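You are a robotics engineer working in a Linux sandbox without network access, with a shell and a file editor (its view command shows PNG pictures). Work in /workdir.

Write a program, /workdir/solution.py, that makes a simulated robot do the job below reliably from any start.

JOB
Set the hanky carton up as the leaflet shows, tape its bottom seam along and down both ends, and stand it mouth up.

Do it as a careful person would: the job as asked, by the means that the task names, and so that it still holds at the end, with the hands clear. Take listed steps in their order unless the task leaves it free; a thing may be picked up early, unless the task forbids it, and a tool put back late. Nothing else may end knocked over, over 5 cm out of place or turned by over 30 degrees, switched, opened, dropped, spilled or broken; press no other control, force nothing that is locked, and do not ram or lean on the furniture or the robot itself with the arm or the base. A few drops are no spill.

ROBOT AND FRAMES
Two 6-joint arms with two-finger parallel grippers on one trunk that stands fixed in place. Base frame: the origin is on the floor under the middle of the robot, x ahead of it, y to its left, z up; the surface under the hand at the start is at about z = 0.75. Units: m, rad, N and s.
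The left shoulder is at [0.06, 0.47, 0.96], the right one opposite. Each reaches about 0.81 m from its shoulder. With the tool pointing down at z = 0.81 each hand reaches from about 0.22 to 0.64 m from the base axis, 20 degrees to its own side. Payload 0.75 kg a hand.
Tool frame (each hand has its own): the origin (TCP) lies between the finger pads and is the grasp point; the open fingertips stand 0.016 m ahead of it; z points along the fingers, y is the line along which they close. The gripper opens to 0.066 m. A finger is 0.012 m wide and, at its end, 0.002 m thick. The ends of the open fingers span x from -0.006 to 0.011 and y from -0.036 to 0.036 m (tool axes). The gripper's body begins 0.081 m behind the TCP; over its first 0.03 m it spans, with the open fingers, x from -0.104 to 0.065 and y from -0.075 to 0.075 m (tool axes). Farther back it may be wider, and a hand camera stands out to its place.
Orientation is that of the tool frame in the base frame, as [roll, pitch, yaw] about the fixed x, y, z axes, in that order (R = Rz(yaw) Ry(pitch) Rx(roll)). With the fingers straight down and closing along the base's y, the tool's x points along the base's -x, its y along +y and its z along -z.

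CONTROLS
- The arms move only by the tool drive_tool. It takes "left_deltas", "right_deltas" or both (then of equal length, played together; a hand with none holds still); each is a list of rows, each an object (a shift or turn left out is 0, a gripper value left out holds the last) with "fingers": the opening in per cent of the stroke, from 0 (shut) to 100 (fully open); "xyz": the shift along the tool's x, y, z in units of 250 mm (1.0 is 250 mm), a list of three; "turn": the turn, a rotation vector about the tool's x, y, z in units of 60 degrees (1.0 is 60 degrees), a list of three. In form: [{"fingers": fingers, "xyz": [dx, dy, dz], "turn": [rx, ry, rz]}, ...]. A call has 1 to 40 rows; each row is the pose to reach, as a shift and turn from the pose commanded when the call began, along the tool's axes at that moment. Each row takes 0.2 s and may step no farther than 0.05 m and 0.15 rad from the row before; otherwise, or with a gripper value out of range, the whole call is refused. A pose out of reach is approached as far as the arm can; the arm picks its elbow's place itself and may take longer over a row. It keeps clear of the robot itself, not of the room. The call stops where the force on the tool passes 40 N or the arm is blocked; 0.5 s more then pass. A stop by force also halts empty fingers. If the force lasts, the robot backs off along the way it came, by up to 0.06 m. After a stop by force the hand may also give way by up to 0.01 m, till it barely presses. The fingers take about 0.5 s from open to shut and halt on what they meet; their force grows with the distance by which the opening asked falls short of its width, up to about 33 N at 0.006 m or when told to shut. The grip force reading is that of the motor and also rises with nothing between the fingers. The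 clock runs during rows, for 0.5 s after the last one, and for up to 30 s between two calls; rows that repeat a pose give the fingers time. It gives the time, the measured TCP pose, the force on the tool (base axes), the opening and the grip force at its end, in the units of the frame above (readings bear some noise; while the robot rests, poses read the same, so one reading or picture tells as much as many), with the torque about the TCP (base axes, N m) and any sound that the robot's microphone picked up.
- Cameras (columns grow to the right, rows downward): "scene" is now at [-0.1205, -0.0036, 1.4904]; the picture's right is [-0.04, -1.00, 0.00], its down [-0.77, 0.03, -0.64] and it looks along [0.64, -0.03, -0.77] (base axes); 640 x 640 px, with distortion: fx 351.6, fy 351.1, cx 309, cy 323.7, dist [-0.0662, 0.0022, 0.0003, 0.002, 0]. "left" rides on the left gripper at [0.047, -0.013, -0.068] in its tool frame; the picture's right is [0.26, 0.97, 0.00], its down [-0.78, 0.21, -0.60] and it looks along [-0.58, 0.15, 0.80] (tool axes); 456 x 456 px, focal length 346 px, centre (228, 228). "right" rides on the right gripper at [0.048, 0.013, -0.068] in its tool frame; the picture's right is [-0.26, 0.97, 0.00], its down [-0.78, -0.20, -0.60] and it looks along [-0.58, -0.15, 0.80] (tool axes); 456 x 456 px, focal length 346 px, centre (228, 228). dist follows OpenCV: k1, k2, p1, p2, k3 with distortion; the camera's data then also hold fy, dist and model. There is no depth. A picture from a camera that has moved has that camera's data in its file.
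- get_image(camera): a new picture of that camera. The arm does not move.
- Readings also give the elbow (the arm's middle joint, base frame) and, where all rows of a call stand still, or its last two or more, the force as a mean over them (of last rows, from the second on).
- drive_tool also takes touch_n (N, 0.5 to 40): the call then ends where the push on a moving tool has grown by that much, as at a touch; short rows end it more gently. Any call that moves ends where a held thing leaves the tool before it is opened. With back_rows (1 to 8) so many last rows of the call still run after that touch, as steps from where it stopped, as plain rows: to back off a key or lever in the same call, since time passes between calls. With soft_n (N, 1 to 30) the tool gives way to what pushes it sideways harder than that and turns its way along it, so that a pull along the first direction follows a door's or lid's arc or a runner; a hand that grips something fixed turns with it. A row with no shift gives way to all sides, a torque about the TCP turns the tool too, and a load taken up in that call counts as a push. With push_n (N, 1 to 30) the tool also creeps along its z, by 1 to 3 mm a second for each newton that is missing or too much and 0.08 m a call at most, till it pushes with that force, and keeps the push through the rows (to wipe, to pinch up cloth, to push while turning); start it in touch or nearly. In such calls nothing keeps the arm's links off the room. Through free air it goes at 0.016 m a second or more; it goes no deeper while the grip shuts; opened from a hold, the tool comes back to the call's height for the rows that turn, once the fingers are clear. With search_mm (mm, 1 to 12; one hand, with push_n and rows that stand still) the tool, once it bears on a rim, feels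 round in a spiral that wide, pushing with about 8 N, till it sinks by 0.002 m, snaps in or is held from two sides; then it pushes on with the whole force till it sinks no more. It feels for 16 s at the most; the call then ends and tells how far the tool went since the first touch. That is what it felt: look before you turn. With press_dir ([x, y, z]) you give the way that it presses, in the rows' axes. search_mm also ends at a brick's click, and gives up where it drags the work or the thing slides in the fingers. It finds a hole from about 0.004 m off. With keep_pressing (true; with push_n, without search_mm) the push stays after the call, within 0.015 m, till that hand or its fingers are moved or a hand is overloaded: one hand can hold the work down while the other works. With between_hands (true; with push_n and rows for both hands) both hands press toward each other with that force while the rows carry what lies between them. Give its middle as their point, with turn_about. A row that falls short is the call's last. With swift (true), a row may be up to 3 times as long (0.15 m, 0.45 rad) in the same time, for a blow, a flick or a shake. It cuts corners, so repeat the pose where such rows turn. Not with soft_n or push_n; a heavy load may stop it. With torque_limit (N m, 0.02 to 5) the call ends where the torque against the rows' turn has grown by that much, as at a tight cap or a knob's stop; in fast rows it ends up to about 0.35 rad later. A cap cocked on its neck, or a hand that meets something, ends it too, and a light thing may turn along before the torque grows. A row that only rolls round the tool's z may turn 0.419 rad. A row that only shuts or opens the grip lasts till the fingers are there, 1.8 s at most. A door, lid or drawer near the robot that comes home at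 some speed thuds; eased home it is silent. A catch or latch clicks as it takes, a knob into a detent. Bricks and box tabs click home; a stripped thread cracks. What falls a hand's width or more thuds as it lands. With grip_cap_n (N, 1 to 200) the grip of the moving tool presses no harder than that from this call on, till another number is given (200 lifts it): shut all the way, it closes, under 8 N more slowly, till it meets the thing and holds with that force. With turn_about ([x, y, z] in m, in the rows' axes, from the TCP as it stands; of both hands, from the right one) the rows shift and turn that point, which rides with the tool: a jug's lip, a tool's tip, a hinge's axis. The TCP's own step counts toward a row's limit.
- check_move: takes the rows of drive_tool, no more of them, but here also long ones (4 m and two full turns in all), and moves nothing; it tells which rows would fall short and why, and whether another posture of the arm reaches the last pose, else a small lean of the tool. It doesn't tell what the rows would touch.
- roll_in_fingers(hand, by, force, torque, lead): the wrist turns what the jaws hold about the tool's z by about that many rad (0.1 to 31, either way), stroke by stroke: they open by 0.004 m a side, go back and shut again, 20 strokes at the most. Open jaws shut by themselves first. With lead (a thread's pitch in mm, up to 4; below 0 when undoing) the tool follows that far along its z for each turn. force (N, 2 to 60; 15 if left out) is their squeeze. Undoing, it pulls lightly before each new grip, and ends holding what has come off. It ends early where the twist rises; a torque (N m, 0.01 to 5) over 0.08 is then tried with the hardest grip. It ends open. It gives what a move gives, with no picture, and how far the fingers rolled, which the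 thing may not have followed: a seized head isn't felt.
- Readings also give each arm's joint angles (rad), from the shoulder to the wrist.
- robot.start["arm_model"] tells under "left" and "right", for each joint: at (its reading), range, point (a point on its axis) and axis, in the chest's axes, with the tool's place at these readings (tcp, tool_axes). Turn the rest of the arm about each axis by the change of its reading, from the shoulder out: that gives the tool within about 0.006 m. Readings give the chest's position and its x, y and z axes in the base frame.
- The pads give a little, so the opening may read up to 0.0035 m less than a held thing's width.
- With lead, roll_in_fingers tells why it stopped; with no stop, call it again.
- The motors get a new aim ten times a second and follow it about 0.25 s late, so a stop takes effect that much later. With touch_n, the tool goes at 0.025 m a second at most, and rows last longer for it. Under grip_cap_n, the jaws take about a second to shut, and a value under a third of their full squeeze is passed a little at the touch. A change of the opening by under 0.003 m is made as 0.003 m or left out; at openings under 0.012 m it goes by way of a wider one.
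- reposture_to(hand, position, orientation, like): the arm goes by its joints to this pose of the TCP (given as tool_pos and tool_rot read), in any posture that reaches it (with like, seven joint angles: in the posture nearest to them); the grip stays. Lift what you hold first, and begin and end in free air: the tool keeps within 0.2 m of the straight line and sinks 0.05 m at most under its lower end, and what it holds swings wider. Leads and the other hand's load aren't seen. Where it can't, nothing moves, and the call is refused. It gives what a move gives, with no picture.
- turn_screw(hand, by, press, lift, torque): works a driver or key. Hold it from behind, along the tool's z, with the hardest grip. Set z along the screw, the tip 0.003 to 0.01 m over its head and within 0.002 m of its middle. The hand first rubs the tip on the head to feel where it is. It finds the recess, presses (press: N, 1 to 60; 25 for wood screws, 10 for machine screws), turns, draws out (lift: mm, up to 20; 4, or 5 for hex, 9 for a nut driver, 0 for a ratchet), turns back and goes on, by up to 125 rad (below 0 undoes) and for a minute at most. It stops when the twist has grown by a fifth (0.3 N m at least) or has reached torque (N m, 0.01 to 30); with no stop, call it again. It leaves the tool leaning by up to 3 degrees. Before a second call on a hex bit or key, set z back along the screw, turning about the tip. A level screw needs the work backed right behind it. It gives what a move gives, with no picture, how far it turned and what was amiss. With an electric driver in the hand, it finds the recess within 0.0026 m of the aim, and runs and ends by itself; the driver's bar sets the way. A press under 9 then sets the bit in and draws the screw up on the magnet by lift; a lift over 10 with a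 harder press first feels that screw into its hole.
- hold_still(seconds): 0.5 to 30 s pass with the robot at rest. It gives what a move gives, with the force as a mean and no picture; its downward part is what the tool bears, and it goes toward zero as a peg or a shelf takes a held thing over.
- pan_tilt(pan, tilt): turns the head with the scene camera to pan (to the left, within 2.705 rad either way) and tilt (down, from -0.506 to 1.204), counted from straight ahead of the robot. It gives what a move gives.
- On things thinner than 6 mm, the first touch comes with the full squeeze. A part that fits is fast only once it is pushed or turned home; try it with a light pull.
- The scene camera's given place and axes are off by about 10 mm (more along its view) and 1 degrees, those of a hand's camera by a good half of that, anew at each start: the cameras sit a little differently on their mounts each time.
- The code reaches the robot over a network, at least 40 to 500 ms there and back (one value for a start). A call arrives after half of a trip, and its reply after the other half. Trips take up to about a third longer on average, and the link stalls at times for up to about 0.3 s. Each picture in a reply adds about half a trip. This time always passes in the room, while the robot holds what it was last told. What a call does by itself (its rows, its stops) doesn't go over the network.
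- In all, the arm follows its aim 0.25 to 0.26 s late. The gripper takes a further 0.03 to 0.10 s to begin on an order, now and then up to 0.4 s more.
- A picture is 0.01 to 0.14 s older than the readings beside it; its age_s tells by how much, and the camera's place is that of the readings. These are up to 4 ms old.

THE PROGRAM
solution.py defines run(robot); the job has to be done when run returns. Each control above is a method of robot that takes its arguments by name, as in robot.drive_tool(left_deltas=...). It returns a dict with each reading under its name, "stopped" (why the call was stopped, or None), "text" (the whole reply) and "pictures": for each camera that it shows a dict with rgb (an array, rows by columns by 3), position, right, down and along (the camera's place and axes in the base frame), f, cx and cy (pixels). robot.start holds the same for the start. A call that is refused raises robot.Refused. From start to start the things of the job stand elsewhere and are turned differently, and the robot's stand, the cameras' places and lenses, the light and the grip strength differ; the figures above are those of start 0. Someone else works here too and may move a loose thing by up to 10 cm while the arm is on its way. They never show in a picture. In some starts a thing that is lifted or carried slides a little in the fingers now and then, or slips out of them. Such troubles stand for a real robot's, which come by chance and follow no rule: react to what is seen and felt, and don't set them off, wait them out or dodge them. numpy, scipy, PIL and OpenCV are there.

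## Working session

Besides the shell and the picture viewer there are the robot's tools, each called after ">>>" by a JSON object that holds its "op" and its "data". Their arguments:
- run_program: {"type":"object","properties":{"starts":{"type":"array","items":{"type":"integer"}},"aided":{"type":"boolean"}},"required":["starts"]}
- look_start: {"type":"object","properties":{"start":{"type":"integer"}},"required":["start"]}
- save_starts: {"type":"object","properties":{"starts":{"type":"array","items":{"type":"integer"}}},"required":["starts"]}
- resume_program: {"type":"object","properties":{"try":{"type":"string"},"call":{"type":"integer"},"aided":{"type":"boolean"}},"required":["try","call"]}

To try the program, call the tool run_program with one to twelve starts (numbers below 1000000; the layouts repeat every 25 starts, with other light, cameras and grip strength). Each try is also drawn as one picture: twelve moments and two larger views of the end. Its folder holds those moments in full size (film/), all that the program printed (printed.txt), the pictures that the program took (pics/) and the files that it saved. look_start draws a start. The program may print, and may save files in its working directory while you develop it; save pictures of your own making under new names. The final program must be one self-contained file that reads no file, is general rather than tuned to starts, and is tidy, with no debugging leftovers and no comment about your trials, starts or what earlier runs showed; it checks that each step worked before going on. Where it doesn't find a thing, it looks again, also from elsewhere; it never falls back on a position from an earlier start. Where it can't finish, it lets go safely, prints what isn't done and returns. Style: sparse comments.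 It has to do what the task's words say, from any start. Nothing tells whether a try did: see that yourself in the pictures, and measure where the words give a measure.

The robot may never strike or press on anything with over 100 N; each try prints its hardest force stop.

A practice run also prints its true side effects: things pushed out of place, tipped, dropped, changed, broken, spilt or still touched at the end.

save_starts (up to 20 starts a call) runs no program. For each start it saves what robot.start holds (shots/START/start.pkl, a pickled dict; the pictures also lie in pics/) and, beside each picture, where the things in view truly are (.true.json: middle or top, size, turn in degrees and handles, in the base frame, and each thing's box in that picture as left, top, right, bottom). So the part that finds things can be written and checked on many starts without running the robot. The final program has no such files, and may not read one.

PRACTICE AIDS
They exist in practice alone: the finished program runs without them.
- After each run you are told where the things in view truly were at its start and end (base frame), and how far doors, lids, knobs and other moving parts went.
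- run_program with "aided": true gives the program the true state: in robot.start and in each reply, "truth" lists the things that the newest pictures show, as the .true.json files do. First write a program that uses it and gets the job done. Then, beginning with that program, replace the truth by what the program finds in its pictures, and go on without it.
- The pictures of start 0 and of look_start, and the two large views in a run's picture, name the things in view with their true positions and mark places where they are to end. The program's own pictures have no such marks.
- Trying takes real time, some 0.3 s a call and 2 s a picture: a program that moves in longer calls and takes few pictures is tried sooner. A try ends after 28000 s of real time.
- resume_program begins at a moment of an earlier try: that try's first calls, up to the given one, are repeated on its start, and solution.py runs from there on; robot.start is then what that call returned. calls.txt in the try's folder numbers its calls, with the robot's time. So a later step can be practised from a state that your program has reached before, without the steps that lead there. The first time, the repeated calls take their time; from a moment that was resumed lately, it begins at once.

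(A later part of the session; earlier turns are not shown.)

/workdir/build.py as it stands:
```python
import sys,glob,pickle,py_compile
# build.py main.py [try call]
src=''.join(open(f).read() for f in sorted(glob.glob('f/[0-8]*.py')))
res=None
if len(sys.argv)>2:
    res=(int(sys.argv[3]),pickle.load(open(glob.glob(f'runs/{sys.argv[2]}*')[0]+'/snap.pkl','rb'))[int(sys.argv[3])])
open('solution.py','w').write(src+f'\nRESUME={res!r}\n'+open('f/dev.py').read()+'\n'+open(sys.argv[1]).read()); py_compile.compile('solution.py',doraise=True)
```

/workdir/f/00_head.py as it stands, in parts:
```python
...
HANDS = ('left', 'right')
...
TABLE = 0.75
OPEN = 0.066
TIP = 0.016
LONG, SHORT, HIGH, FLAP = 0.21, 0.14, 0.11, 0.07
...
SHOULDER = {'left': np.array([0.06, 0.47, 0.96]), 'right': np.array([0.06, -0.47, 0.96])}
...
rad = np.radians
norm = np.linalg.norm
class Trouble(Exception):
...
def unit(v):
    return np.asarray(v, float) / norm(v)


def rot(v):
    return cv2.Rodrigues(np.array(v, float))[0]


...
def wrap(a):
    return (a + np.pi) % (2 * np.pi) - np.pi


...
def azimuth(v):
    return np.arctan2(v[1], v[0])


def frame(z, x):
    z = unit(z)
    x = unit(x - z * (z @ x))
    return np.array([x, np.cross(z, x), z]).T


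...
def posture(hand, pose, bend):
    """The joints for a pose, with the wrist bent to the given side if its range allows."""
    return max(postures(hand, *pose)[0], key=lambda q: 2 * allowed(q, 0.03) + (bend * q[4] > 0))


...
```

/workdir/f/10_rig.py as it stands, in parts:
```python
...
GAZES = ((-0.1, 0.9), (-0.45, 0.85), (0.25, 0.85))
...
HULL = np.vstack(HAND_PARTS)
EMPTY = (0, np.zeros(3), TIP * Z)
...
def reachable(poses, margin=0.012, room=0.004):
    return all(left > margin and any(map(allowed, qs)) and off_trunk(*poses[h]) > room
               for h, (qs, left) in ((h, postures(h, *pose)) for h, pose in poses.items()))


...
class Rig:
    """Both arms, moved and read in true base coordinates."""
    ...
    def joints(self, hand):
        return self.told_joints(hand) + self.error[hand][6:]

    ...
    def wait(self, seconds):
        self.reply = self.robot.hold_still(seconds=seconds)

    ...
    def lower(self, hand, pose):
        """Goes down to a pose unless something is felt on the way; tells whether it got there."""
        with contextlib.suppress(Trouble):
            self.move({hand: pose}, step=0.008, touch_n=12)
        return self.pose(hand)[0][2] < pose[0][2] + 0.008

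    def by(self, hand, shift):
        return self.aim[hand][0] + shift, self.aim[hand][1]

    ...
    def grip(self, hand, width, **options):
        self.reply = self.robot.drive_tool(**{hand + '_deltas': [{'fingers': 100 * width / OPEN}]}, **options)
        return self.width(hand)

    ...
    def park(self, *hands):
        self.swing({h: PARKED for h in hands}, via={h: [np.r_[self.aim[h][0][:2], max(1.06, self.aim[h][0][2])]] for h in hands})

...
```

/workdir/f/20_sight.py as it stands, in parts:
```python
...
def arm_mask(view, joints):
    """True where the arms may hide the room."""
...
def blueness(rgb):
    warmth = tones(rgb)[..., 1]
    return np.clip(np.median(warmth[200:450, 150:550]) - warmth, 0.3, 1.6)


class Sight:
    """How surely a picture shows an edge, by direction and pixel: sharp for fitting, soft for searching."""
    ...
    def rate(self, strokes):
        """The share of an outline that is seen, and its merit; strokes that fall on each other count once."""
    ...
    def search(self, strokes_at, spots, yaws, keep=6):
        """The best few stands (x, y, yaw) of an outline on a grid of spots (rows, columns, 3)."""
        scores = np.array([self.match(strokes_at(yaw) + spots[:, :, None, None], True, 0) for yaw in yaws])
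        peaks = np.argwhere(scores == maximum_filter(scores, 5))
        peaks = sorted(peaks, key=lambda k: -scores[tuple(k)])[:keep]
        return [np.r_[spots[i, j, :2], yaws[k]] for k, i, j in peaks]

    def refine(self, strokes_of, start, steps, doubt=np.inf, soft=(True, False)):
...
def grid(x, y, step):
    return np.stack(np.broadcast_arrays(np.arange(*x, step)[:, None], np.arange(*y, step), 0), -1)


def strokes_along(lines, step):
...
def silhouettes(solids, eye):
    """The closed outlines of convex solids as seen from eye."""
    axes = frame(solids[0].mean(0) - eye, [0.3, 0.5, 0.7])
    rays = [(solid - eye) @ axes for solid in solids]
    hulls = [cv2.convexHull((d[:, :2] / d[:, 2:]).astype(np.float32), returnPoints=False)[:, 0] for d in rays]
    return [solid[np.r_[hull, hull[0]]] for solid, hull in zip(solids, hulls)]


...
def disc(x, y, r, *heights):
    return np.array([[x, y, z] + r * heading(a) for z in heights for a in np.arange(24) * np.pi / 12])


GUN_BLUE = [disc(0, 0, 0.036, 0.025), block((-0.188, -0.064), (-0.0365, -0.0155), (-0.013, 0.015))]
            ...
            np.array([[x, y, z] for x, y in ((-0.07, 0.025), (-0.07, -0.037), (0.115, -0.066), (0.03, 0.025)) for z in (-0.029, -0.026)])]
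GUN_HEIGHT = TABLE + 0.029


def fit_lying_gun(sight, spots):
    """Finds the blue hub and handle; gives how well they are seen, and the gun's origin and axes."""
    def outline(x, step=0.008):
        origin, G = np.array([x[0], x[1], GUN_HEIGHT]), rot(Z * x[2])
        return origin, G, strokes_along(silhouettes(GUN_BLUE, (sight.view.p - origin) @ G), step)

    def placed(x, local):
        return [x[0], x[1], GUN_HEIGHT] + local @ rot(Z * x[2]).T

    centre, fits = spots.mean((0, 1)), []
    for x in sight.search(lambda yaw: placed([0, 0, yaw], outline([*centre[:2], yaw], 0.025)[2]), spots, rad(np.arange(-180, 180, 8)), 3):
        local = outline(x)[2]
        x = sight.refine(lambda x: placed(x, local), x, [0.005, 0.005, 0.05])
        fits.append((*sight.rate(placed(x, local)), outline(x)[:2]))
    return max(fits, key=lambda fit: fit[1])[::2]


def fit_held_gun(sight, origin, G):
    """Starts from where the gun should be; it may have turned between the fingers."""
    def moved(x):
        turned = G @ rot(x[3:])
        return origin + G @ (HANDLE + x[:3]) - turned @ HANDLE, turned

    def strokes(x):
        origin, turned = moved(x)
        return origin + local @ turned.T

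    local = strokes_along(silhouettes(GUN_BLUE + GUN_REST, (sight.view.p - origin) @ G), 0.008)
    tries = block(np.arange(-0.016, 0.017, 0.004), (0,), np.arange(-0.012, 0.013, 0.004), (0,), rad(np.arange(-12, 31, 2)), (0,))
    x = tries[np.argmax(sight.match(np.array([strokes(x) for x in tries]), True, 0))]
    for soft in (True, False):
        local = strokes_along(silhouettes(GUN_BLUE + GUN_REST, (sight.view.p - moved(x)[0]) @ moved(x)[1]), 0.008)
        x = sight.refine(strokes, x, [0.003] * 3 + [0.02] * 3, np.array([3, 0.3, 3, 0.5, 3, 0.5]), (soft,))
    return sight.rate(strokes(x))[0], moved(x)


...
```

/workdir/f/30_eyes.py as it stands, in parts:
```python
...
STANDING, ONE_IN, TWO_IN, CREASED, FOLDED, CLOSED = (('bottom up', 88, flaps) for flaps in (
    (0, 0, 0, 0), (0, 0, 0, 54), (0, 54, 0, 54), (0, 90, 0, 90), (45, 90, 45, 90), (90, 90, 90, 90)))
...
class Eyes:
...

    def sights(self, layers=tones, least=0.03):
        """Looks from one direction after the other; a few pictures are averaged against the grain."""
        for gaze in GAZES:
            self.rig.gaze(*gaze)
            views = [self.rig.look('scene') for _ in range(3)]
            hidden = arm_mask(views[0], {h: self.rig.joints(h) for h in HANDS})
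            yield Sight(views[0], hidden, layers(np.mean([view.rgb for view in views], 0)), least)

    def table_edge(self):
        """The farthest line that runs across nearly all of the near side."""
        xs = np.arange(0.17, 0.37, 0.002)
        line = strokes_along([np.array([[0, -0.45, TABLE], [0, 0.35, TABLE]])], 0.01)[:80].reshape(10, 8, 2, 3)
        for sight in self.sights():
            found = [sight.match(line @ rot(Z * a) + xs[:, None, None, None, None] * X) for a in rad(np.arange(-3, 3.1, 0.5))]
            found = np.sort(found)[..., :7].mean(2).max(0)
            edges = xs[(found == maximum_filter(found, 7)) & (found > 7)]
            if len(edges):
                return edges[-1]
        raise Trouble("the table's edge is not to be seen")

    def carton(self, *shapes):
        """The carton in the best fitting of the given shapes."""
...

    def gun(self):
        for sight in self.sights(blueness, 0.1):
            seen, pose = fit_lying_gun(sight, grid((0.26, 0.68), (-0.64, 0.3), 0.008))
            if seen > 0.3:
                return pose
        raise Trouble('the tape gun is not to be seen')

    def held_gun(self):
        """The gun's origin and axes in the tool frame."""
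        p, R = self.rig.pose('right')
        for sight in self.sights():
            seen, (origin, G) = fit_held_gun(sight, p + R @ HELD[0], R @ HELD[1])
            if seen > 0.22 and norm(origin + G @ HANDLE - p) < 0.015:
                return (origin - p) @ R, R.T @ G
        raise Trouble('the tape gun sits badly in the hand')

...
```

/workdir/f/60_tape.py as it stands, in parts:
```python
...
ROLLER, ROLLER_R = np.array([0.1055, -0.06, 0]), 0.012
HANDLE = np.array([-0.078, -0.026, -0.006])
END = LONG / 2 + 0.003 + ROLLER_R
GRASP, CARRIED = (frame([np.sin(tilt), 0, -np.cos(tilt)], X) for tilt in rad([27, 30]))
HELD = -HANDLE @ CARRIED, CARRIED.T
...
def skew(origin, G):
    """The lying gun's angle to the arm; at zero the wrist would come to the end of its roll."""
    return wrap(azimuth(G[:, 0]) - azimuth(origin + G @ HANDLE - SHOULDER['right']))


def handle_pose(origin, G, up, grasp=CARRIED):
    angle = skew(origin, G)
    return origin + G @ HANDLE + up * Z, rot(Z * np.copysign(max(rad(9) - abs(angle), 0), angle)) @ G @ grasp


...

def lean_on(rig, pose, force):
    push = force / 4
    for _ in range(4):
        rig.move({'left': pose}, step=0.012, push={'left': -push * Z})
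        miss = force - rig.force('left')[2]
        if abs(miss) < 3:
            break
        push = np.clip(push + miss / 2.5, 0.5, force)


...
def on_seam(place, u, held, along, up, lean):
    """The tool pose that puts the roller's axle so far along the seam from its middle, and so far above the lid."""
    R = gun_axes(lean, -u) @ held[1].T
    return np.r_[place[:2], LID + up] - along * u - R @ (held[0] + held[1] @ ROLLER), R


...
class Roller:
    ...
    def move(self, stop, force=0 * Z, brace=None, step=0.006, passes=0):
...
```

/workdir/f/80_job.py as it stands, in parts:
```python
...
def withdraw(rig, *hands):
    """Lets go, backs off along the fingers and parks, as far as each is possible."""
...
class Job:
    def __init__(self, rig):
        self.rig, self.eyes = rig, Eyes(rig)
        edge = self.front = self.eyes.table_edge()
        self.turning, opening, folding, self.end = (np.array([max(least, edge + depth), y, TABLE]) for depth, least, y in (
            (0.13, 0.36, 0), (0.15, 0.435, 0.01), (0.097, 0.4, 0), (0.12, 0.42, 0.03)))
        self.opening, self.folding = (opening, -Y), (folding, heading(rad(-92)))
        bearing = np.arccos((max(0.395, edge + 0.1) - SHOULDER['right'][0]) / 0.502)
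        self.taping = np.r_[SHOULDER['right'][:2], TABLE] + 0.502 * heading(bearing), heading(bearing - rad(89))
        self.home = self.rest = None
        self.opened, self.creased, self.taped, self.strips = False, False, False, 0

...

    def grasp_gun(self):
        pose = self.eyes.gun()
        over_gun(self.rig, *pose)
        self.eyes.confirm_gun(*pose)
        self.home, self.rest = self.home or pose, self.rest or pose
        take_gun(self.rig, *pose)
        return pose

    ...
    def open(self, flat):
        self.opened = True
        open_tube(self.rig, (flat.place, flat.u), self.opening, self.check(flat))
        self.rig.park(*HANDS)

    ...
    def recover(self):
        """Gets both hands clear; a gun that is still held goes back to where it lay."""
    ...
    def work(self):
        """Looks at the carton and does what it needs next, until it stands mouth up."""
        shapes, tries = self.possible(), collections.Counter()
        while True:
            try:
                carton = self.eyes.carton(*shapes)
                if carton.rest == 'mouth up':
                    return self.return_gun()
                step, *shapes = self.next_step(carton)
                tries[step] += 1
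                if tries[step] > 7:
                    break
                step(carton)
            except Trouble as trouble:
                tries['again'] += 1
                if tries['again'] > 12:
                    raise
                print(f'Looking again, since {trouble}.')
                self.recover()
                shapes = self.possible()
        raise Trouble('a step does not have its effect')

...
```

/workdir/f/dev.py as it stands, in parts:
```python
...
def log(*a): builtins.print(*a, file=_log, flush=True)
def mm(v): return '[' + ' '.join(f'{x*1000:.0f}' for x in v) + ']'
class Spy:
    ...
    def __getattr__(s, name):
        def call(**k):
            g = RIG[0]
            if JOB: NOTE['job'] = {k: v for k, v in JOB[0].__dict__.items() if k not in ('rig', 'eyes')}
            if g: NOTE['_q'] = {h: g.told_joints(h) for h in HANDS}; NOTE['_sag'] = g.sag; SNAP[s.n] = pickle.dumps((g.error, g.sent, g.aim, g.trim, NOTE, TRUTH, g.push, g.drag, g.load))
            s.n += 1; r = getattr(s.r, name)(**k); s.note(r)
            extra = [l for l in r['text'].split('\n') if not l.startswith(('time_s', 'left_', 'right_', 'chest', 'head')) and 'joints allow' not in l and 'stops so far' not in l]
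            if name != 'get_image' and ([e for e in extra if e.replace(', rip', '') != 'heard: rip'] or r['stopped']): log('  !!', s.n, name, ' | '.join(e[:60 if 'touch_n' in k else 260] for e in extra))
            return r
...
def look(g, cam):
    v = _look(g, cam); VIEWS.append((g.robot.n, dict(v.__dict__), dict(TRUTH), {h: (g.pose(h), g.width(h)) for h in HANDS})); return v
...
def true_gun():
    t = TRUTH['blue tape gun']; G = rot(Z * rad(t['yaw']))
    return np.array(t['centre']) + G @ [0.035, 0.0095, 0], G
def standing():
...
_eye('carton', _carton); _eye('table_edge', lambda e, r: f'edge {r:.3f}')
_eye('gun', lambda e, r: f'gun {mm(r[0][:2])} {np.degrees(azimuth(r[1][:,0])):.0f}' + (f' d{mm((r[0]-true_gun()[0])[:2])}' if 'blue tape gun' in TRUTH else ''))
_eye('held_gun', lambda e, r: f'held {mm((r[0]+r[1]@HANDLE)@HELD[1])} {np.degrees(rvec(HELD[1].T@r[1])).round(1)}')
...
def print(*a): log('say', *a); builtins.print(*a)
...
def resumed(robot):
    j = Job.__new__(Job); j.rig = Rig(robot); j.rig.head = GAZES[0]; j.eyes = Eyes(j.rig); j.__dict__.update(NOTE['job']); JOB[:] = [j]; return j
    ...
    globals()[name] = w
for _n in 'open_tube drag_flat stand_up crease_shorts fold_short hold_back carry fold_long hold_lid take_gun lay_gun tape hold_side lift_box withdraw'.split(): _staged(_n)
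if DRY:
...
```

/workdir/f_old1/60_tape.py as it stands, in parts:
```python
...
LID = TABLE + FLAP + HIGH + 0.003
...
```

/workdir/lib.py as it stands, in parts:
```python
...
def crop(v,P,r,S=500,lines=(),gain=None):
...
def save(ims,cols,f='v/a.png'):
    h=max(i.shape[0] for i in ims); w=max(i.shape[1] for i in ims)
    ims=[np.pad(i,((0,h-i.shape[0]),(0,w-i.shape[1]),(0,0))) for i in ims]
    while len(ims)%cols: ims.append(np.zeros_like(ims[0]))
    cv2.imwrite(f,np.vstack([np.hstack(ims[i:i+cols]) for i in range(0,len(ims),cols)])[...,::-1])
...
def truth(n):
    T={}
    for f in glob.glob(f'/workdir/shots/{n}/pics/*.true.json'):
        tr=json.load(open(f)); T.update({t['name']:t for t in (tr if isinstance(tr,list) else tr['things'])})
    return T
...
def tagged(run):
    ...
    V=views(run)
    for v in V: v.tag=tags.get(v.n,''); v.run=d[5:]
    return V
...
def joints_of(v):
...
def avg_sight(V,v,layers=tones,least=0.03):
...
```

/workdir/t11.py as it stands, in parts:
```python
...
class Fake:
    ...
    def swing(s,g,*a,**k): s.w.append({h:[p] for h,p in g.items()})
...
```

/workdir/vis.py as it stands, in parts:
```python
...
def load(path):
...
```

View /workdir/v/a.png

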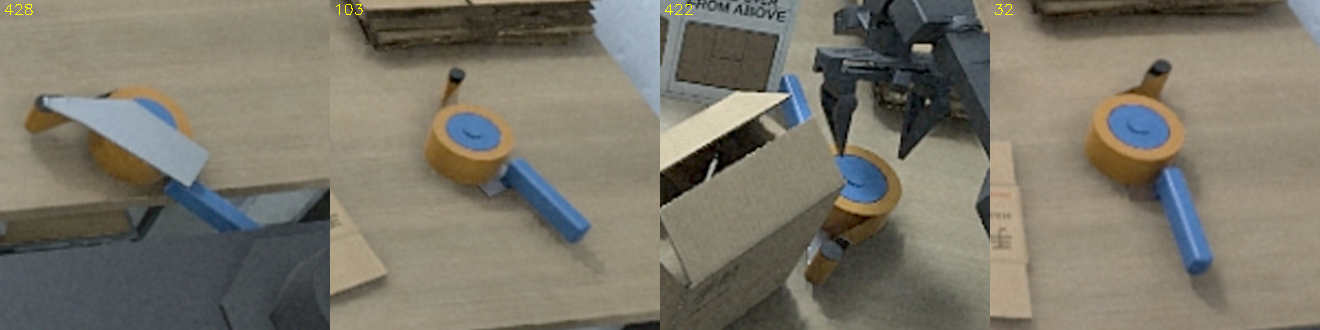

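```bash
cd /workdir && python3 - <<'E'
import re
s=open('f/20_sight.py').read()
old=s[s.index("GUN_HEIGHT = TABLE + 0.029"):s.index("def fit_held_gun")]
new='''GUN_HEIGHT = TABLE + 0.029
HUB_UNDER = disc(0, 0, 0.036, -0.025)
LIES = (np.eye(3), GUN_BLUE), (rot(Y * rad(-4)) @ np.diag([1, -1, -1]), [HUB_UNDER[HUB_UNDER[:, 1] > 0.025], GUN_BLUE[1]])


def fit_lying_gun(sight, lie, blue):
    """Finds the blue hub and handle of a gun that lies on the given side; gives how well they are seen, and its origin and axes."""
    def outline(x, step=0.008):
        origin, G = np.array([x[0], x[1], GUN_HEIGHT]), rot(Z * x[2]) @ lie
        return origin, G, strokes_along(silhouettes(blue, (sight.view.p - origin) @ G), step) @ lie.T

    def placed(x, local):
        return [x[0], x[1], GUN_HEIGHT] + local @ rot(Z * x[2]).T

    spots, fits = grid((0.22, 0.74), (-0.68, 0.2), 0.008), []
    for x in sight.search(lambda yaw: placed([0, 0, yaw], outline([0.48, -0.3, yaw], 0.025)[2]), spots, rad(np.arange(-180, 180, 8)), 4):
        local = outline(x)[2]
        x = sight.refine(lambda x: placed(x, local), x, [0.005, 0.005, 0.05])
        fits.append((*sight.rate(placed(x, local)), outline(x)[:2]))
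    return max(fits, key=lambda fit: fit[1])


'''
s=s.replace(old,new); open('f/20_sight.py','w').write(s)
E
cat > t14.py <<'E'
from lib import *
import time
def gun_truth(T):
    t=T['blue tape gun']; G=rot(Z*rad(t['yaw']))@(np.diag([1,-1,-1]) if t['tilt']>90 else np.eye(3)); return np.array(t['centre'])+G@[0.035,0.0095,0],G,t['tilt']
def test(V,v):
    s=avg_sight(V,v,blueness,0.1) if v.name=='scene' else Sight(v,arm_mask(v,joints_of(v)),blueness(v.rgb),0.1)
    o,G,tilt=gun_truth(v.T); out=f'{v.run} {v.n} {v.name[0]} true {(o[:2]*1000).round()} {np.degrees(azimuth(G[:,0])):.0f}/{tilt} '
    for lie in LIES:
        seen,merit,(p,H)=fit_lying_gun(s,*lie); out+=f'| {seen:.2f}/{merit:.0f} d{((p-o)[:2]*1000).round()} {np.degrees(wrap(azimuth(H[:,0])-azimuth(G[:,0]))):.0f} '
    print(out,flush=True)
if __name__=='__main__':
  for run in sys.argv[1:]:
    V=tagged(run)
    L=[v for v in V if v.tag in('gun','failed gun')]
    for v in (L[:1]+L[-1:] if run not in('080_start111',) else L[3:4]): test(V,v)
E
time python3 t14.py 077_start119 080_start111 092_start120 092_start122 092_start123 092_start130 092_start132 092_start140 080_start118 080_start107
```

```text
077_start119 36 s true [ 537. -508.] 15/0 | 0.72/114 d[13.  4.] 1 | 0.66/83 d[ 34. -44.] 6 
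077_start119 436 s true [ 336. -387.] 44/172 | 0.25/30 d[-4.  3.] -6 | 0.46/74 d[12.  5.] -1 
080_start111 210 s true [ 454. -396.] -9/0 | 0.56/88 d[ 1. -6.] -1 | 0.40/45 d[  1. -62.] 0 
092_start120 36 s true [ 506. -441.] -29/0 | 0.56/78 d[7. 0.] 1 | 0.43/43 d[ -9. -52.] 1 
092_start120 315 s true [ 508. -443.] -30/0 | 0.59/83 d[7. 1.] 1 | 0.45/47 d[-12. -52.] -0 
092_start122 36 s true [ 483. -325.] 17/0 | 0.67/106 d[-4.  2.] 1 | 0.60/74 d[ 17. -45.] 4 
092_start122 389 s true [ 476. -314.] 24/0 | 0.82/138 d[-5.  2.] 1 | 0.78/104 d[ 22. -43.] 5 
092_start123 36 s true [ 508. -450.] 22/0 | 0.73/122 d[ 9. -1.] -0 | 0.68/90 d[ 35. -50.] 3 
092_start123 323 s true [ 512. -450.] 19/0 | 0.71/116 d[ 8. -2.] -0 | 0.65/85 d[ 30. -47.] 5 
092_start130 36 s true [ 551. -407.] 6/0 | 0.58/86 d[ 4. -0.] -0 | 0.46/51 d[ 18. -51.] 3 
092_start130 306 s true [ 550. -397.] 12/0 | 0.64/98 d[3. 1.] 0 | 0.51/59 d[ 21. -49.] 4 
092_start132 36 s true [ 419. -260.] -14/0 | 0.54/84 d[ 1. -8.] -1 | 0.40/44 d[ -5. -60.] -0 
092_start132 364 s true [ 418. -257.] -14/0 | 0.54/83 d[ 1. -7.] 0 | 0.39/42 d[ -4. -63.] -0 
092_start140 36 s true [ 505. -291.] 12/0 | 0.63/93 d[ 0. -5.] 0 | 0.49/54 d[ 18. -53.] 4 
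092_start140 362 s true [ 511. -292.] 10/0 | 0.62/92 d[ 0. -5.] -1 | 0.48/53 d[ 16. -56.] 2 
080_start118 36 s true [ 580. -441.] -14/0 | 0.49/66 d[13.  3.] -0 | 0.35/32 d[-221.   59.] 179 
080_start118 341 s true [ 583. -444.] -14/0 | 0.54/74 d[12.  3.] -0 | 0.36/34 d[ 10. -53.] 1 
080_start107 36 s true [ 419. -260.] -14/0 | 0.59/96 d[-1. -8.] -1 | 0.45/53 d[ -8. -61.] -1 
080_start107 362 s true [ 418. -259.] -11/0 | 0.56/90 d[-1. -9.] -1 | 0.43/50 d[ -5. -63.] -0 
real	3m19.631s
user	3m6.886s
sys	0m12.948s
```

```bash
cd /workdir && python3 - <<'E'
s=open('f/30_eyes.py').read()
old=s[s.index("    def sights("):s.index("    def table_edge")]
new='''    def sights(self, layers=tones, least=0.03, hands=()):
        """Looks from one direction after the other; a few pictures are averaged against the grain."""
        for camera, gaze in [('scene', gaze) for gaze in GAZES] + [(h, GAZES[0]) for h in hands]:
            self.rig.gaze(*gaze)
            views = [self.rig.look(camera) for _ in range(3)]
            hidden = arm_mask(views[0], {h: self.rig.joints(h) for h in HANDS})
            yield Sight(views[0], hidden, layers(np.mean([view.rgb for view in views], 0)), least)

'''
s=s.replace(old,new)
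old=s[s.index("    def gun(self):"):s.index("    def held_gun")]
new='''    def gun(self, hands=('right',)):
        """The lying gun's origin and axes; the parked hand can look behind the carton."""
        best = 0.3, None
        for sight in self.sights(blueness, 0.1, hands):
            seen, _, pose = max((fit_lying_gun(sight, *lie) for lie in LIES), key=lambda fit: fit[1])
            best = max(best, (seen, pose), key=lambda fit: fit[0])
            if seen > 0.45:
                break
        if best[1] is None:
            raise Trouble('the tape gun is not to be seen')
        return best[1]

'''
s=s.replace(old,new); open('f/30_eyes.py','w').write(s)

s=open('f/60_tape.py').read()
new='''def off_box(pose, carton):
    """The room between a hand and the carton."""
    d = (pose[0] - carton.place + (HULL[:, None] + HULL) @ pose[1].T / 2) @ np.array([carton.u, np.cross(Z, carton.u), Z]).T
    return (np.abs(d) - [LONG / 2, SHORT / 2 + 0.01, 0 if carton.rest == 'lying' else LID - TABLE + 0.05]).max(2).min()


def handy(origin, G, carton):
    """Whether the gun lies so that it can be taken for taping."""
    poses = [handle_pose(origin, G, up, GRASP) for up in (0, 0.14)]
    return G[2, 2] > 0 and abs(skew(origin, G)) < rad(70) and all(reachable({'right': p}, 0.004, -0.01) and off_box(p, carton) > 0 for p in poses)


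def end_grasp(origin, G, carton):
    """The best grasp near the end of the handle, however the gun lies."""
    grasps = []
    for along, tilt, lean, yaw in itertools.product((0.155, 0.135), (0, 14, -14, 28, -28), (0, 15, -15, 28, -28), (0, 13, -13)):
        R = rot(G[:, 0] * rad(lean)) @ rot(G[:, 1] * rad(tilt)) @ rot(Z * rad(yaw)) @ frame(-Z, np.cross(Z, G[:, 1]))
        p = origin + G @ [-along, HANDLE[1], 0]
        p[2] = max(p[2] - 0.004, TABLE + TIP + 0.003 + 0.03 * abs(R[2, 1]))
        poses = [(p, R), (p + 0.05 * Z - 0.04 * R[:, 2], R)]
        if all(reachable({'right': pose}, 0.006) and posture('right', pose, 1)[4] > 0.2 for pose in poses):
            grasps.append((abs(tilt) / 40 + (abs(lean) + abs(yaw)) / 20 - 20 * along - 90 * min(off_box((p, R), carton), 0.025), along, poses))
    if not grasps:
        raise Trouble('the tape gun lies out of reach')
    return min(grasps, key=lambda grasp: grasp[0])[1:]


def relay_gun(rig, old, new, carton):
    """Lets the gun hang from a light grip on its handle, turns it, and lays it down nose first with its right side up."""
    along, (grasp, above) = end_grasp(*old, carton)
    ahead, length = new[1][:, 0], along + ROLLER[0] + ROLLER_R
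    nose = new[0] + new[1] @ [length - along, HANDLE[1], -0.004]

    def pose(slope, tilt, up=0):
        return nose + up * Z + length * (Z * np.sin(rad(slope)) - ahead * np.cos(rad(slope))), frame(ahead * np.tan(rad(tilt)) - Z, -ahead)

    rig.swing({'right': above}, OPEN, {'right': [above[0] + 0.12 * Z]})
    rig.move({'right': above}, passes=1)
    rig.lower('right', grasp)
    try:
        if not 0.015 < rig.grip('right', 0, grip_cap_n=10) < 0.032:
            raise Trouble("the tape gun's handle was missed")
        inward = 0.08 * unit((SHOULDER['right'] - grasp[0]) * [1, 1, 0]) * (norm(SHOULDER['right'] - grasp[0]) > 0.45)
        rig.move({'right': (grasp[0] + 0.1 * Z + inward / 2, grasp[1])}, step=0.012)
        rig.swing({'right': pose(55, 0, 0.09)}, via={'right': [grasp[0] + 0.3 * Z + inward]})
        rig.wait(2)
    finally:
        rig.grip('right', 0, grip_cap_n=200)
    rig.move({'right': pose(55, 35, 0.05)}, step=0.01)
    rig.move({'right': [pose(slope, 0.6 * slope) for slope in (55, 42, 28, 14, 2)]}, step=0.012)
    rig.grip('right', OPEN)
    rig.move({'right': rig.by('right', 0.14 * Z)}, step=0.02)
    rig.park('right')


def lean_on('''
s=s.replace("def lean_on(",new,1); open('f/60_tape.py','w').write(s)
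E
grep -n "say step\|-- hold_lid\|-- take_gun\|-- tape\|see held\| sw " runs/092_start124/log.txt | sed -n '/fold_longs/,/-- tape/p' | cut -c1-150; sed -n '/say step tape_seam/,/-- tape/p' runs/092_start124/log.txt | cut -c1-120 | head -20; cat m/r.py
```

```text
125:say step fold_longs
127:180 404s sw l[447 31 1050] e[-1 1 1] F[-4 4 -2] w12 r[318 -221 1052] e[-1 -1 3] F[2 1 1] w12 W=87 lB=91 rB=92 [339 -146 875] -41/90
140:say step tape_seam
141:198 438s sw r[434 -355 1129] e[-0 -1 1] F[-3 -1 -2] w12 W=89 bB=46 fB=50 lB=91 rB=92 [331 -151 875] -44/90
142:-- hold_lid
143:199 440s sw l[349 -66 1022] e[-1 -0 3] F[-0 -1 2] w66 W=89 bB=46 fB=50 lB=91 rB=92 [331 -151 875] -44/90
150:213 478s sw r[379 -413 914] e[1 -0 1] F[0 -0 1] w12 W=89 bB=90 fB=90 lB=91 rB=92 bT=2 [331 -151 875] -44/90
152:-- take_gun
158:222 499s sw r[590 -290 1100] e[-1 0 6] F[-4 -0 -5] p0.0 w21.9 T0.22  W=89 [331 -151 875] -44/90
159:225 499s see held [0 0 -1] [-1.8  1.3  0.3] (2s)
160:-- tape
say step tape_seam
198 438s sw r[434 -355 1129] e[-0 -1 1] F[-3 -1 -2] w12 W=89 bB=46 fB=50 lB=91 rB=92 [331 -151 875] -44/90
-- hold_lid
199 440s sw l[349 -66 1022] e[-1 -0 3] F[-0 -1 2] w66 W=89 bB=46 fB=50 lB=91 rB=92 [331 -151 875] -44/90
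202 440s see bottom up [384 -98] -44 W89 [45 99 45 87] q0.53/308 d[4 1] 1 W=89 bB=46 fB=50 lB=91 rB=92  (8s)
204 451s m l[349 -66 1014] e[-1 -0 -0] F[-0 -0 1] W=89 bB=46 fB=50 lB=91 rB=92 [331 -151 875] -44/90
205 453s m l[351 -67 949] e[0 -1 0] F[1 -3 15] W=89 bB=90 fB=90 lB=91 rB=92 bT=2 [331 -151 875] -44/90
206 453s m l[350 -67 949] e[-0 -1 -0] F[1 -2 22] W=89 bB=90 fB=90 lB=91 rB=92 bT=2 [331 -151 875] -44/90
209 453s see bottom up [384 -97] -44 W89 [90 90 90 90] q0.51/238 d[3 2] 1 W=89 bB=90 fB=90 lB=91 rB=92 bT=2  (11s)
212 453s see gun [459 -400] -9 d[5 3] (6s)
213 478s sw r[379 -413 914] e[1 -0 1] F[0 -0 1] w12 W=89 bB=90 fB=90 lB=91 rB=92 bT=2 [331 -151 875] -44/90
216 478s see gun [459 -401] -9 d[5 2] (7s)
-- take_gun
218 488s m r[378 -413 816] e[1 0 1] F[-0 2 1] W=89 bB=90 fB=90 lB=91 rB=92 bT=2 [331 -151 875] -44/90
219 490s m r[378 -412 774] e[0 1 1] F[0 1 1] W=89 bB=90 fB=90 lB=91 rB=92 bT=2 [331 -151 875] -44/90
219 490s low r[378 -412 774] e[0 1 1] F[0 1 1] w66 W=89 bB=90 fB=90 lB=91 rB=92 bT=2 [331 -151 875] -44/90
220 491s g r[378 -413 774] e[1 1 1] F[0 0 3] w22 W=89 bB=90 fB=90 lB=91 rB=92 bT=2 [331 -151 875] -44/90
221 493s m r[381 -412 921] e[3 1 8] F[-0 0 -8] p0.0 w21.9 T0.19  W=89 [331 -151 875] -44/90
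222 499s sw r[590 -290 1100] e[-1 0 6] F[-4 -0 -5] p0.0 w21.9 T0.22  W=89 [331 -151 875] -44/90
225 499s see held [0 0 -1] [-1.8  1.3  0.3] (2s)
def main(robot):
    j=resumed(robot); j.opened=j.creased=j.taped=True; j.strips=1; j.home=j.rest=(np.array([0.504,-0.342,GUN_HEIGHT]),rot(Z*rad(8)))
    j.work(); print('done')
```

```bash
cd /workdir && python3 - <<'E'
s=open('f/80_job.py').read()
s=s.replace('''        self.home = self.rest = None
''','''        self.spare = np.array([edge + 0.2, -0.45, GUN_HEIGHT]), rot(Z * rad(20))
        self.carton = self.home = self.rest = None
''')
s=s.replace('''    def grasp_gun(self):
        pose = self.eyes.gun()
        over_gun''','''    def handy_gun(self):
        for _ in range(4):
            pose = self.eyes.gun()
            if handy(*pose, self.carton):
                return pose
            relay_gun(self.rig, pose, self.rest or self.spare, self.carton)
        raise Trouble('the tape gun does not come to lie right')

    def grasp_gun(self):
        pose = self.handy_gun()
        over_gun''')
s=s.replace("                carton = self.eyes.carton(*shapes)\n","                carton = self.carton = self.eyes.carton(*shapes)\n")
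open('f/80_job.py','w').write(s)
s=open('f/dev.py').read()
s=s.replace("""    t = TRUTH['blue tape gun']; G = rot(Z * rad(t['yaw']))
""","""    t = TRUTH['blue tape gun']; G = rot(Z * rad(t['yaw'])) @ (np.diag([1, -1, -1]) if t['tilt'] > 90 else np.eye(3))
""")
s=s.replace("""{np.degrees(azimuth(r[1][:,0])):.0f}' + (f' d{mm((r[0]-true_gun()[0])[:2])}' if""","""{np.degrees(azimuth(r[1][:,0])):.0f}{" FLIPPED"*int(r[1][2,2]<0)}' + (f' d{mm((r[0]-true_gun()[0])[:2])} {TRUTH["blue tape gun"]["yaw"]}/{TRUTH["blue tape gun"]["tilt"]}' if""")
s=s.replace("take_gun lay_gun","take_gun lay_gun relay_gun")
s=s.replace("k not in ('rig', 'eyes')}","k not in ('rig', 'eyes', 'carton')}")
open('f/dev.py','w').write(s)
E
cat > m/k.py <<'E'
class Dropped(Exception): pass
def gt(tag):
    RIG[0].look('scene'); t=TRUTH['blue tape gun']; log('say',tag,mm(t['centre']),t['yaw'],t['tilt'],mm(t['handles'][0]))
def drop(j,frac):
    rig=j.rig; rig.move({'right': rig.by('right', 0.14 * Z)}, step=0.02); d=rig.drive
    def cut(paths,grip=None,**k):
        d({h:p[:max(1,int(len(p)*frac))] for h,p in paths.items()}); raise Dropped
    rig.drive=cut; place,u=j.carton.place,j.carton.u
    pose = on_seam(place, u, HELD, -END - 0.03, 0.03, -35)
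    try: rig.swing({'right': pose}, via={'right': [pose[0] + 0.04 * u - 0.03 * np.cross(Z, u)]})
    except Dropped: pass
    finally: del rig.drive
    rig.load['right']=EMPTY; rig.grip('right',OPEN); rig.wait(1); withdraw(rig,'right'); gt('landed')
_m=Rig.move
def mv(g,*a,**k):
    r=_m(g,*a,**k)
    if TRACE[0]: gt('  gun')
    return r
TRACE=[0]; Rig.move=mv
_rg=relay_gun
def relay_gun(*a):
    TRACE[0]=1
    try: _rg(*a)
    finally: TRACE[0]=0
def main(robot):
    j=resumed(robot); rig=j.rig; rig.park(*HANDS); j.carton=j.eyes.carton(FOLDED); j.spare=np.array([j.front + 0.2, -0.45, GUN_HEIGHT]), rot(Z * rad(20))
    for frac in FRACS:
        for k in range(3):
            try: j.grasp_gun(); break
            except Trouble as e: log('say trouble',e); j.recover()
        else: return
        if frac:
            try: drop(j,frac)
            except Trouble as e: log('say trouble',e); j.recover()
FRACS=(0.9,0.6,1.0,0.75,0)
E
python3 build.py m/k.py 092_start124 197
```

```text
(no output)
```

>>> {"op": "resume_program", "data": {"try": "092_start124", "call": 197, "aided": true}}

```text
start 124: the program ran to its end; ended at 819 s after 169 calls; force stops 0; side effects: carton was pushed out of place; picture: runs/093_start124/film.png
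truly, at the start (base frame, m): hanky carton middle [0.358, -0.075, 0.751], turned -72.0 degrees; blue tape gun middle [0.418, -0.407, 0.779], turned -9.0 degrees; hanky carton left wall middle [0.347, -0.041, 0.757], turned to 2.0 degrees (shut 90.0, open 0.0); hanky carton left top flap middle [0.43, -0.015, 0.757], turned to 0.0 degrees (shut 90.0, open 0.0); hanky carton back wall middle [0.4, -0.208, 0.76], turned to 178.0 degrees (shut 90.0, open 0.0); hanky carton left bottom flap middle [0.265, -0.067, 0.757], turned to 0.0 degrees (shut 90.0, open 0.0); hanky carton front top flap middle [0.444, -0.047, 0.751], turned to 0.0 degrees (shut 90.0, open 0.0); hanky carton back bottom flap middle [0.314, -0.235, 0.76], turned to 0.0 degrees (shut 90.0, open 0.0); hanky carton back top flap middle [0.486, -0.181, 0.76], turned to 0.0 degrees (shut 90.0, open 0.0); hanky carton front bottom flap middle [0.272, -0.102, 0.751], turned to 0.0 degrees (shut 90.0, open 0.0); carton leaflet middle [0.711, -0.004, 0.883], turned -85.0 degrees; marker pen middle [0.555, 0.325, 0.759], turned 7.0 degrees; flat cup carton first short base flap middle [0.764, -0.421, 0.786], turned to 0.1 degrees (shut 90.0, open 0.0); used tissue carton first short base flap middle [0.792, -0.407, 0.818], turned to -8.8 degrees (shut 90.0, open 0.0); flat cup carton second long base flap middle [0.764, -0.456, 0.783], turned to 0.0 degrees (shut 90.0, open 0.0); flat tea carton first short base flap middle [0.768, -0.423, 0.774], turned to 0.1 degrees (shut 90.0, open 0.0)
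truly, at the end (base frame, m): hanky carton middle [0.331, -0.151, 0.875], turned -44.0 degrees; hanky carton right bottom flap middle [0.433, -0.15, 0.926], turned to 91.7 degrees (shut 90.0, open 0.0); hanky carton front bottom flap middle [0.349, -0.132, 0.953], turned to 49.7 degrees (shut 90.0, open 0.0); hanky carton right wall middle [0.458, -0.175, 0.875], turned to 89.0 degrees (shut 90.0, open 0.0); hanky carton back bottom flap middle [0.414, -0.068, 0.955], turned to 45.5 degrees (shut 90.0, open 0.0); new tape roll middle [0.555, 0.415, 0.774], turned -90.0 degrees; hanky carton left bottom flap middle [0.33, -0.051, 0.926], turned to 91.3 degrees (shut 90.0, open 0.0); hanky carton right top flap middle [0.458, -0.175, 0.788], turned to 0.0 degrees (shut 90.0, open 0.0); marker pen middle [0.555, 0.325, 0.759], turned 7.0 degrees; hanky carton back wall middle [0.432, -0.05, 0.875], turned to 91.0 degrees (shut 90.0, open 0.0); blue tape gun middle [0.667, -0.39, 0.788], turned -167.0 degrees; hanky carton front top flap middle [0.331, -0.151, 0.785], turned to 1.4 degrees (shut 90.0, open 0.0); hanky carton left wall middle [0.305, -0.026, 0.875], turned to 89.0 degrees (shut 90.0, open 0.0)
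truly, parts that move: hanky carton left wall turns from 90 (shut) to 0 (open) degrees: 2 at the start, 2 to 135 on the way, 89 at the end; hanky carton left top flap turns from 90 (shut) to 0 (open) degrees: 0 at the start, 0 to 0 on the way, 0 at the end; hanky carton back wall turns from 90 (shut) to 0 (open) degrees: 178 at the start, 45 to 178 on the way, 91 at the end; hanky carton left bottom flap turns from 90 (shut) to 0 (open) degrees: 0 at the start, 0 to 157.7 on the way, 91.3 at the end; hanky carton front top flap turns from 90 (shut) to 0 (open) degrees: 0 at the start, 0 to 9.8 on the way, 1.4 at the end; hanky carton back bottom flap turns from 90 (shut) to 0 (open) degrees: 0 at the start, -3.8 to 90.4 on the way, 45.5 at the end; hanky carton back top flap turns from 90 (shut) to 0 (open) degrees: 0 at the start, -6.9 to 1.7 on the way, 1.7 at the end; hanky carton front bottom flap turns from 90 (shut) to 0 (open) degrees: 0 at the start, -1.6 to 90.4 on the way, 49.7 at the end
```

```bash
cd /workdir && cut -c1-125 runs/093_start124/log.txt | sed 's/ W=89.*//' | grep -v "^-- \(take\|with\)" | head -70; python3 -c "
from lib import *
V=[v for v in views('093') if v.name=='scene']; v=V[-1]; ims=[crop(v,[0.55,-0.35,0.78],130,500)]
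ims+=[v.rgb for v in views('093') if v.name=='right'][-1:]; save(ims,2)"
```

```text
198 430s sw l[431 356 1132] e[-3 3 4] F[-0 0 -3] w12 r[433 -355 1129] e[-1 -1 1] F[-3 -0 -2] w12
201 430s see bottom up [384 -98] -44 W89 [48 93 48 90] q0.54/418 d[4 1] 2
204 430s see gun [459 -399] -9 d[5 4] -9.0/0 (10s)
205 453s sw r[379 -413 914] e[1 -0 1] F[0 -0 2] w12
208 453s see gun [459 -401] -9 d[5 2] -9.0/0 (9s)
210 464s m r[379 -414 815] e[1 -1 -0] F[0 -0 1]
211 467s m r[378 -413 773] e[1 0 0] F[-0 -1 1]
211 467s low r[378 -413 773] e[1 0 0] F[-0 -1 1] w66
212 468s g r[379 -413 773] e[1 0 0] F[0 0 0] w22
213 470s m r[380 -412 919] e[3 1 6] F[1 0 -7] p0.0 w21.9 T0.21 
  !! 215 drive_tool heard: thud
215 476s g r[600 -332 1106] e[1 1 12] F[-3 0 -2] w66
216 478s wait
217 479s m r[600 -332 1106] e[0 0 0] F[0 1 -1]
218 481s m r[576 -368 1161] e[-0 -1 -0] F[1 0 -1]
219 483s sw r[433 -355 1132] e[-1 -1 3] F[5 1 2] w66
say landed [653 -391 779] 98.0 0 [683 -482 779]
224 484s see gun [641 -352] 99 d[2 6] 98.0/0 (10s)
-- relay_gun
225 498s sw r[680 -501 862] e[0 2 -3] F[-2 0 1] w66
227 500s m r[680 -501 859] e[-0 1 -6] F[9 -0 -0]
say   gun [653 -391 779] 98.0 0 [683 -482 779]
  !! 229 drive_tool stopped in row 12 (right hand): the force on the tool change
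229 505s low r[693 -498 790] e[0 0 0] F[-1 -1 4] w66
230 509s g r[689 -498 787] e[-4 0 -3] F[1 -0 0] w26
231 511s m r[649 -495 879] e[-2 4 3] F[7 0 -3]
say   gun [629 -396 819] 92.0 28 [648 -480 860]
233 516s sw r[414 -419 1097] e[-2 0 8] F[4 -0 -3] w22
234 518s wait
235 519s g r[412 -420 1096] e[-4 -0 8] F[4 0 -3] w22
236 521s m r[412 -418 1055] e[-5 1 7] F[4 1 -4]
say   gun [470 -415 930] -9.0 62 [425 -425 1013]
238 528s m r[304 -400 793] e[2 1 8] F[-3 0 1]
say   gun [426 -405 779] -9.0 0 [331 -407 779]
240 530s g r[305 -400 793] e[3 1 8] F[-2 -1 1] w66
241 532s m r[302 -401 935] e[-0 0 11] F[1 1 -3]
say   gun [426 -405 779] -9.0 0 [331 -407 779]
243 534s sw r[431 -353 1137] e[-3 1 9] F[-3 -1 -2] w66
246 534s see gun [467 -397] -9 d[5 4] -9.0/0 (9s)
247 549s sw r[386 -410 922] e[-0 1 9] F[1 -0 2] w66
250 549s see gun [468 -398] -9 d[6 4] -9.0/0 (10s)
252 563s m r[387 -411 818] e[0 0 3] F[0 0 1]
253 565s m r[387 -411 779] e[1 0 6] F[0 -1 1]
253 565s low r[387 -411 779] e[1 0 6] F[0 -1 1] w66
254 566s g r[387 -411 779] e[1 0 6] F[1 -1 4] w22
255 569s m r[388 -410 927] e[2 1 14] F[1 -0 -7] p0.0 w21.6 T0.19 
  !! 257 drive_tool heard: thud
257 574s g r[527 -361 1050] e[-0 3 17] F[-2 0 -2] w66
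258 575s wait
259 576s m r[526 -361 1052] e[-1 -0 2] F[1 0 -2]
260 578s m r[499 -381 1129] e[-3 -0 11] F[-0 -0 -2]
261 581s sw r[430 -354 1139] e[-4 -0 10] F[-4 -1 -2] w66
say landed [671 -374 777] -114.0 176 [726 -296 771]
266 582s see gun [652 -403] -115 FLIPPED d[4 -1] -114.0/176 (8s)
-- relay_gun
267 594s sw r[712 -301 865] e[2 1 0] F[1 -0 1] w66
269 596s m r[710 -302 860] e[1 0 -5] F[6 2 -1]
say   gun [671 -374 777] -114.0 176 [726 -296 771]
271 600s m r[733 -290 783] e[1 1 0] F[-6 -1 1]
say   gun [671 -374 777] -114.0 176 [726 -296 771]
272 600s low r[733 -290 783] e[1 1 0] F[-6 -1 1] w66
273 604s g r[735 -288 785] e[3 3 2] F[-2 0 4] w31
274 606s m r[692 -299 873] e[-1 2 -10] F[8 2 -3]
say   gun [664 -388 813] -101.0 153 [697 -308 851]
276 610s sw r[429 -421 1069] e[1 0 -3] F[4 -0 -2] w22
277 613s wait
278 614s g r[428 -421 1069] e[-0 -0 -2] F[3 -0 -4] w22
279 616s m r[426 -422 1029] e[-1 -1 -2] F[3 1 -4]
say   gun [477 -416 915] -9.0 74 [448 -429 1005]
281 623s m r[325 -402 784] e[4 2 0] F[-4 -1 0]
```

View /workdir/v/a.png

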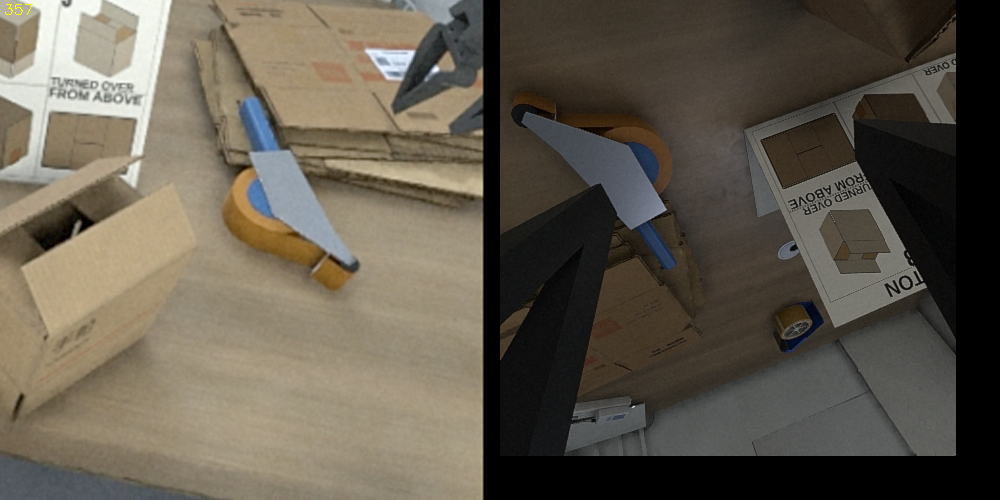

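```bash
cd /workdir && cut -c1-135 runs/093_start124/log.txt | sed 's/ W=89.*//' | grep -v "^-- \(take\|with\)" | tail -n +71 | head -75
```

```text
say   gun [440 -406 785] -9.0 3 [345 -408 790]
283 624s g r[326 -402 784] e[4 2 -0] F[-1 -1 1] w66
284 626s m r[324 -403 927] e[3 1 3] F[2 -0 -2]
say   gun [439 -410 779] -8.0 0 [344 -413 779]
286 629s sw r[434 -356 1128] e[-0 -2 -0] F[-3 -1 -1] w66
289 629s see gun [479 -402] -8 d[4 4] -8.0/0 (11s)
290 646s sw r[400 -416 914] e[2 1 1] F[-0 2 1] w66
293 646s see gun [480 -403] -8 d[5 3] -8.0/0 (8s)
295 657s m r[400 -417 814] e[1 -0 -1] F[1 1 -0]
296 660s m r[399 -415 773] e[1 2 0] F[-1 0 2]
296 660s low r[399 -415 773] e[1 2 0] F[-1 0 2] w66
297 661s g r[401 -415 774] e[2 1 1] F[-1 0 2] w22
298 663s m r[402 -415 919] e[3 2 6] F[0 -1 -7] p0.0 w21.9 T0.20 
  !! 300 drive_tool heard: thud
300 670s g r[594 -289 1104] e[1 1 11] F[-2 -0 -0] w66
301 672s wait
302 673s m r[594 -289 1105] e[0 0 0] F[-2 1 -1]
303 674s m r[574 -332 1153] e[1 -1 -1] F[1 -0 -2]
304 677s sw r[434 -355 1131] e[-0 -1 3] F[4 0 2] w66
say landed [667 -390 788] -167.0 171 [761 -387 800]
321 714s see gun [686 -383] -176 FLIPPED d[55 6] -167.0/171 (38s)
-- relay_gun
say trouble the tape gun lies out of reach
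322 724s m l[431 358 1140] e[1 2 1] F[2 0 2] r[434 -355 1123] e[-0 0 -0] F[0 -0 -0]
323 726s m l[418 377 1215] e[-1 3 0] F[-4 -1 -4] r[426 -369 1200] e[0 2 0] F[-4 -1 -3]
324 727s sw l[433 356 1131] e[-1 2 2] F[4 -1 2] w42 r[434 -354 1130] e[1 -0 1] F[4 1 3] w66
341 762s see gun [686 -391] -172 FLIPPED d[55 -3] -167.0/171 (34s)
-- relay_gun
say trouble the tape gun lies out of reach
342 770s m l[434 354 1122] e[0 -0 0] F[0 1 -0] r[433 -354 1123] e[-1 -0 -0] F[-1 0 -2]
343 772s m l[424 370 1200] e[-1 -0 1] F[-4 0 -3] r[425 -370 1200] e[-0 -0 0] F[-4 -0 -4]
344 774s sw l[433 355 1134] e[-1 1 5] F[4 -0 2] w66 r[433 -354 1131] e[-1 -1 3] F[4 1 2] w66
361 806s see gun [687 -384] -176 FLIPPED d[56 5] -167.0/171 (32s)
-- relay_gun
say trouble the tape gun lies out of reach
362 814s m l[434 354 1123] e[0 -1 -0] F[2 -1 1] r[434 -354 1122] e[0 0 -0] F[2 0 0]
363 816s m l[424 371 1198] e[-1 0 -2] F[-3 0 -4] r[424 -370 1200] e[-2 1 1] F[-3 -1 -3]
364 818s sw l[433 353 1130] e[-1 -1 2] F[3 -0 3] w66 r[433 -355 1131] e[-1 -1 3] F[5 0 2] w66
```

```bash
cd /workdir && grep -h "force on the tool change" runs/0[7-9]*/log.txt | cut -c1-60 | wc -l; grep -l "force on the tool change" runs/09[2]*/log.txt runs/080*/log.txt; sed -n '229,231p' runs/093_start124/calls.txt | cut -c1-420; cat > t15.py <<'E'
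from lib import *
import os
for d in sorted(glob.glob('runs/07[3-7]*')+glob.glob('runs/080*')+glob.glob('runs/092*')):
    run=d[5:]; n=int(run.split('start')[1])
    try: V=[v for v in views(run) if v.name=='scene']
    except Exception as e: continue
    if V[0].n>40: continue
    T0=truth(n%25); T=V[1].T if len(V)>1 else V[0].T
    out=''
    for k in T0:
        if k in T and 'centre' in T[k] and norm(np.subtract(T[k]['centre'],T0[k]['centre']))>0.004 and ('hanky' not in k or k.endswith('back wall')): out+=f' {k} {np.subtract(T[k]["centre"],T0[k]["centre"]).round(3)}'
    if out: print(run,out[:200])
E
python3 t15.py | head -20; grep -h "has moved" runs/0[7-9]*/log.txt | sort | uniq -c
```

```text
3
229 505.1 s drive_tool
230 508.9 s drive_tool
231 511.4 s drive_tool
      5 say Looking again, since the carton has moved.
      1 say Looking again, since the tape gun has moved.
```

```bash
cd /workdir && for f in $(grep -l "has moved" runs/0[7-9]*/log.txt); do echo == $f; grep -B4 "has moved" $f | grep "see\|moved" | cut -c1-130 | head -6;  done; grep -h "force on the tool change" runs/0[7-9]*/log.txt | cut -c1-300
```

```text
== runs/077_start114/log.txt
181 409s see bottom up [493 15] -3 W86 [-3 51 -9 51] q0.28/74 d[63 40] 19 W=91 bB=-17 fB=-21 lB=53 rB=56 bT=9  (26s)
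say Looking again, since the carton has moved.
225 534s see bottom up [440 15] -100 W88 [-12  99   0  99] q0.38/194 d[3 1] 1 W=88 bB=-5 fB=-9 lB=92 rB=91  (7s)
say Looking again, since the carton has moved.
237 572s see bottom up [450 -17] -113 W87 [-12  93   0  93] q0.40/227 d[2 -1] 1 W=87 bB=-5 fB=-9 lB=92 rB=91  (8s)
say Looking again, since the carton has moved.
== runs/080_start111/log.txt
295 675s see bottom up [387 -104] -43 W88 [90 90 90 90] q0.50/218 d[3 -4] -1 W=88 bB=90 fB=90 lB=92 rB=91  (11s)
298 675s see gun [543 -291] -168 d[-3 -5] (6s)
306 707s see gun [567 -301] -174 d[21 -15] (13s)
say Looking again, since the tape gun has moved.
== runs/080_start117/log.txt
251 621s see bottom up [411 -41] -9 W95 [ 0 -6 12 18] q0.25/67 d[-26 -30] 86 W=87 lB=53  (18s)
say Looking again, since the carton has moved.
318 786s see bottom up [426 -1] -99 W88 [ 0 96  0 93] q0.41/222 d[-1 4] 2 W=88 lB=91 rB=92  (8s)
say Looking again, since the carton has moved.
  !! 88 drive_tool stopped in row 5 (right hand): the force on the tool changed
  !! 48 drive_tool stopped in row 4 (right hand): the force on the tool changed
  !! 229 drive_tool stopped in row 12 (right hand): the force on the tool change
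```

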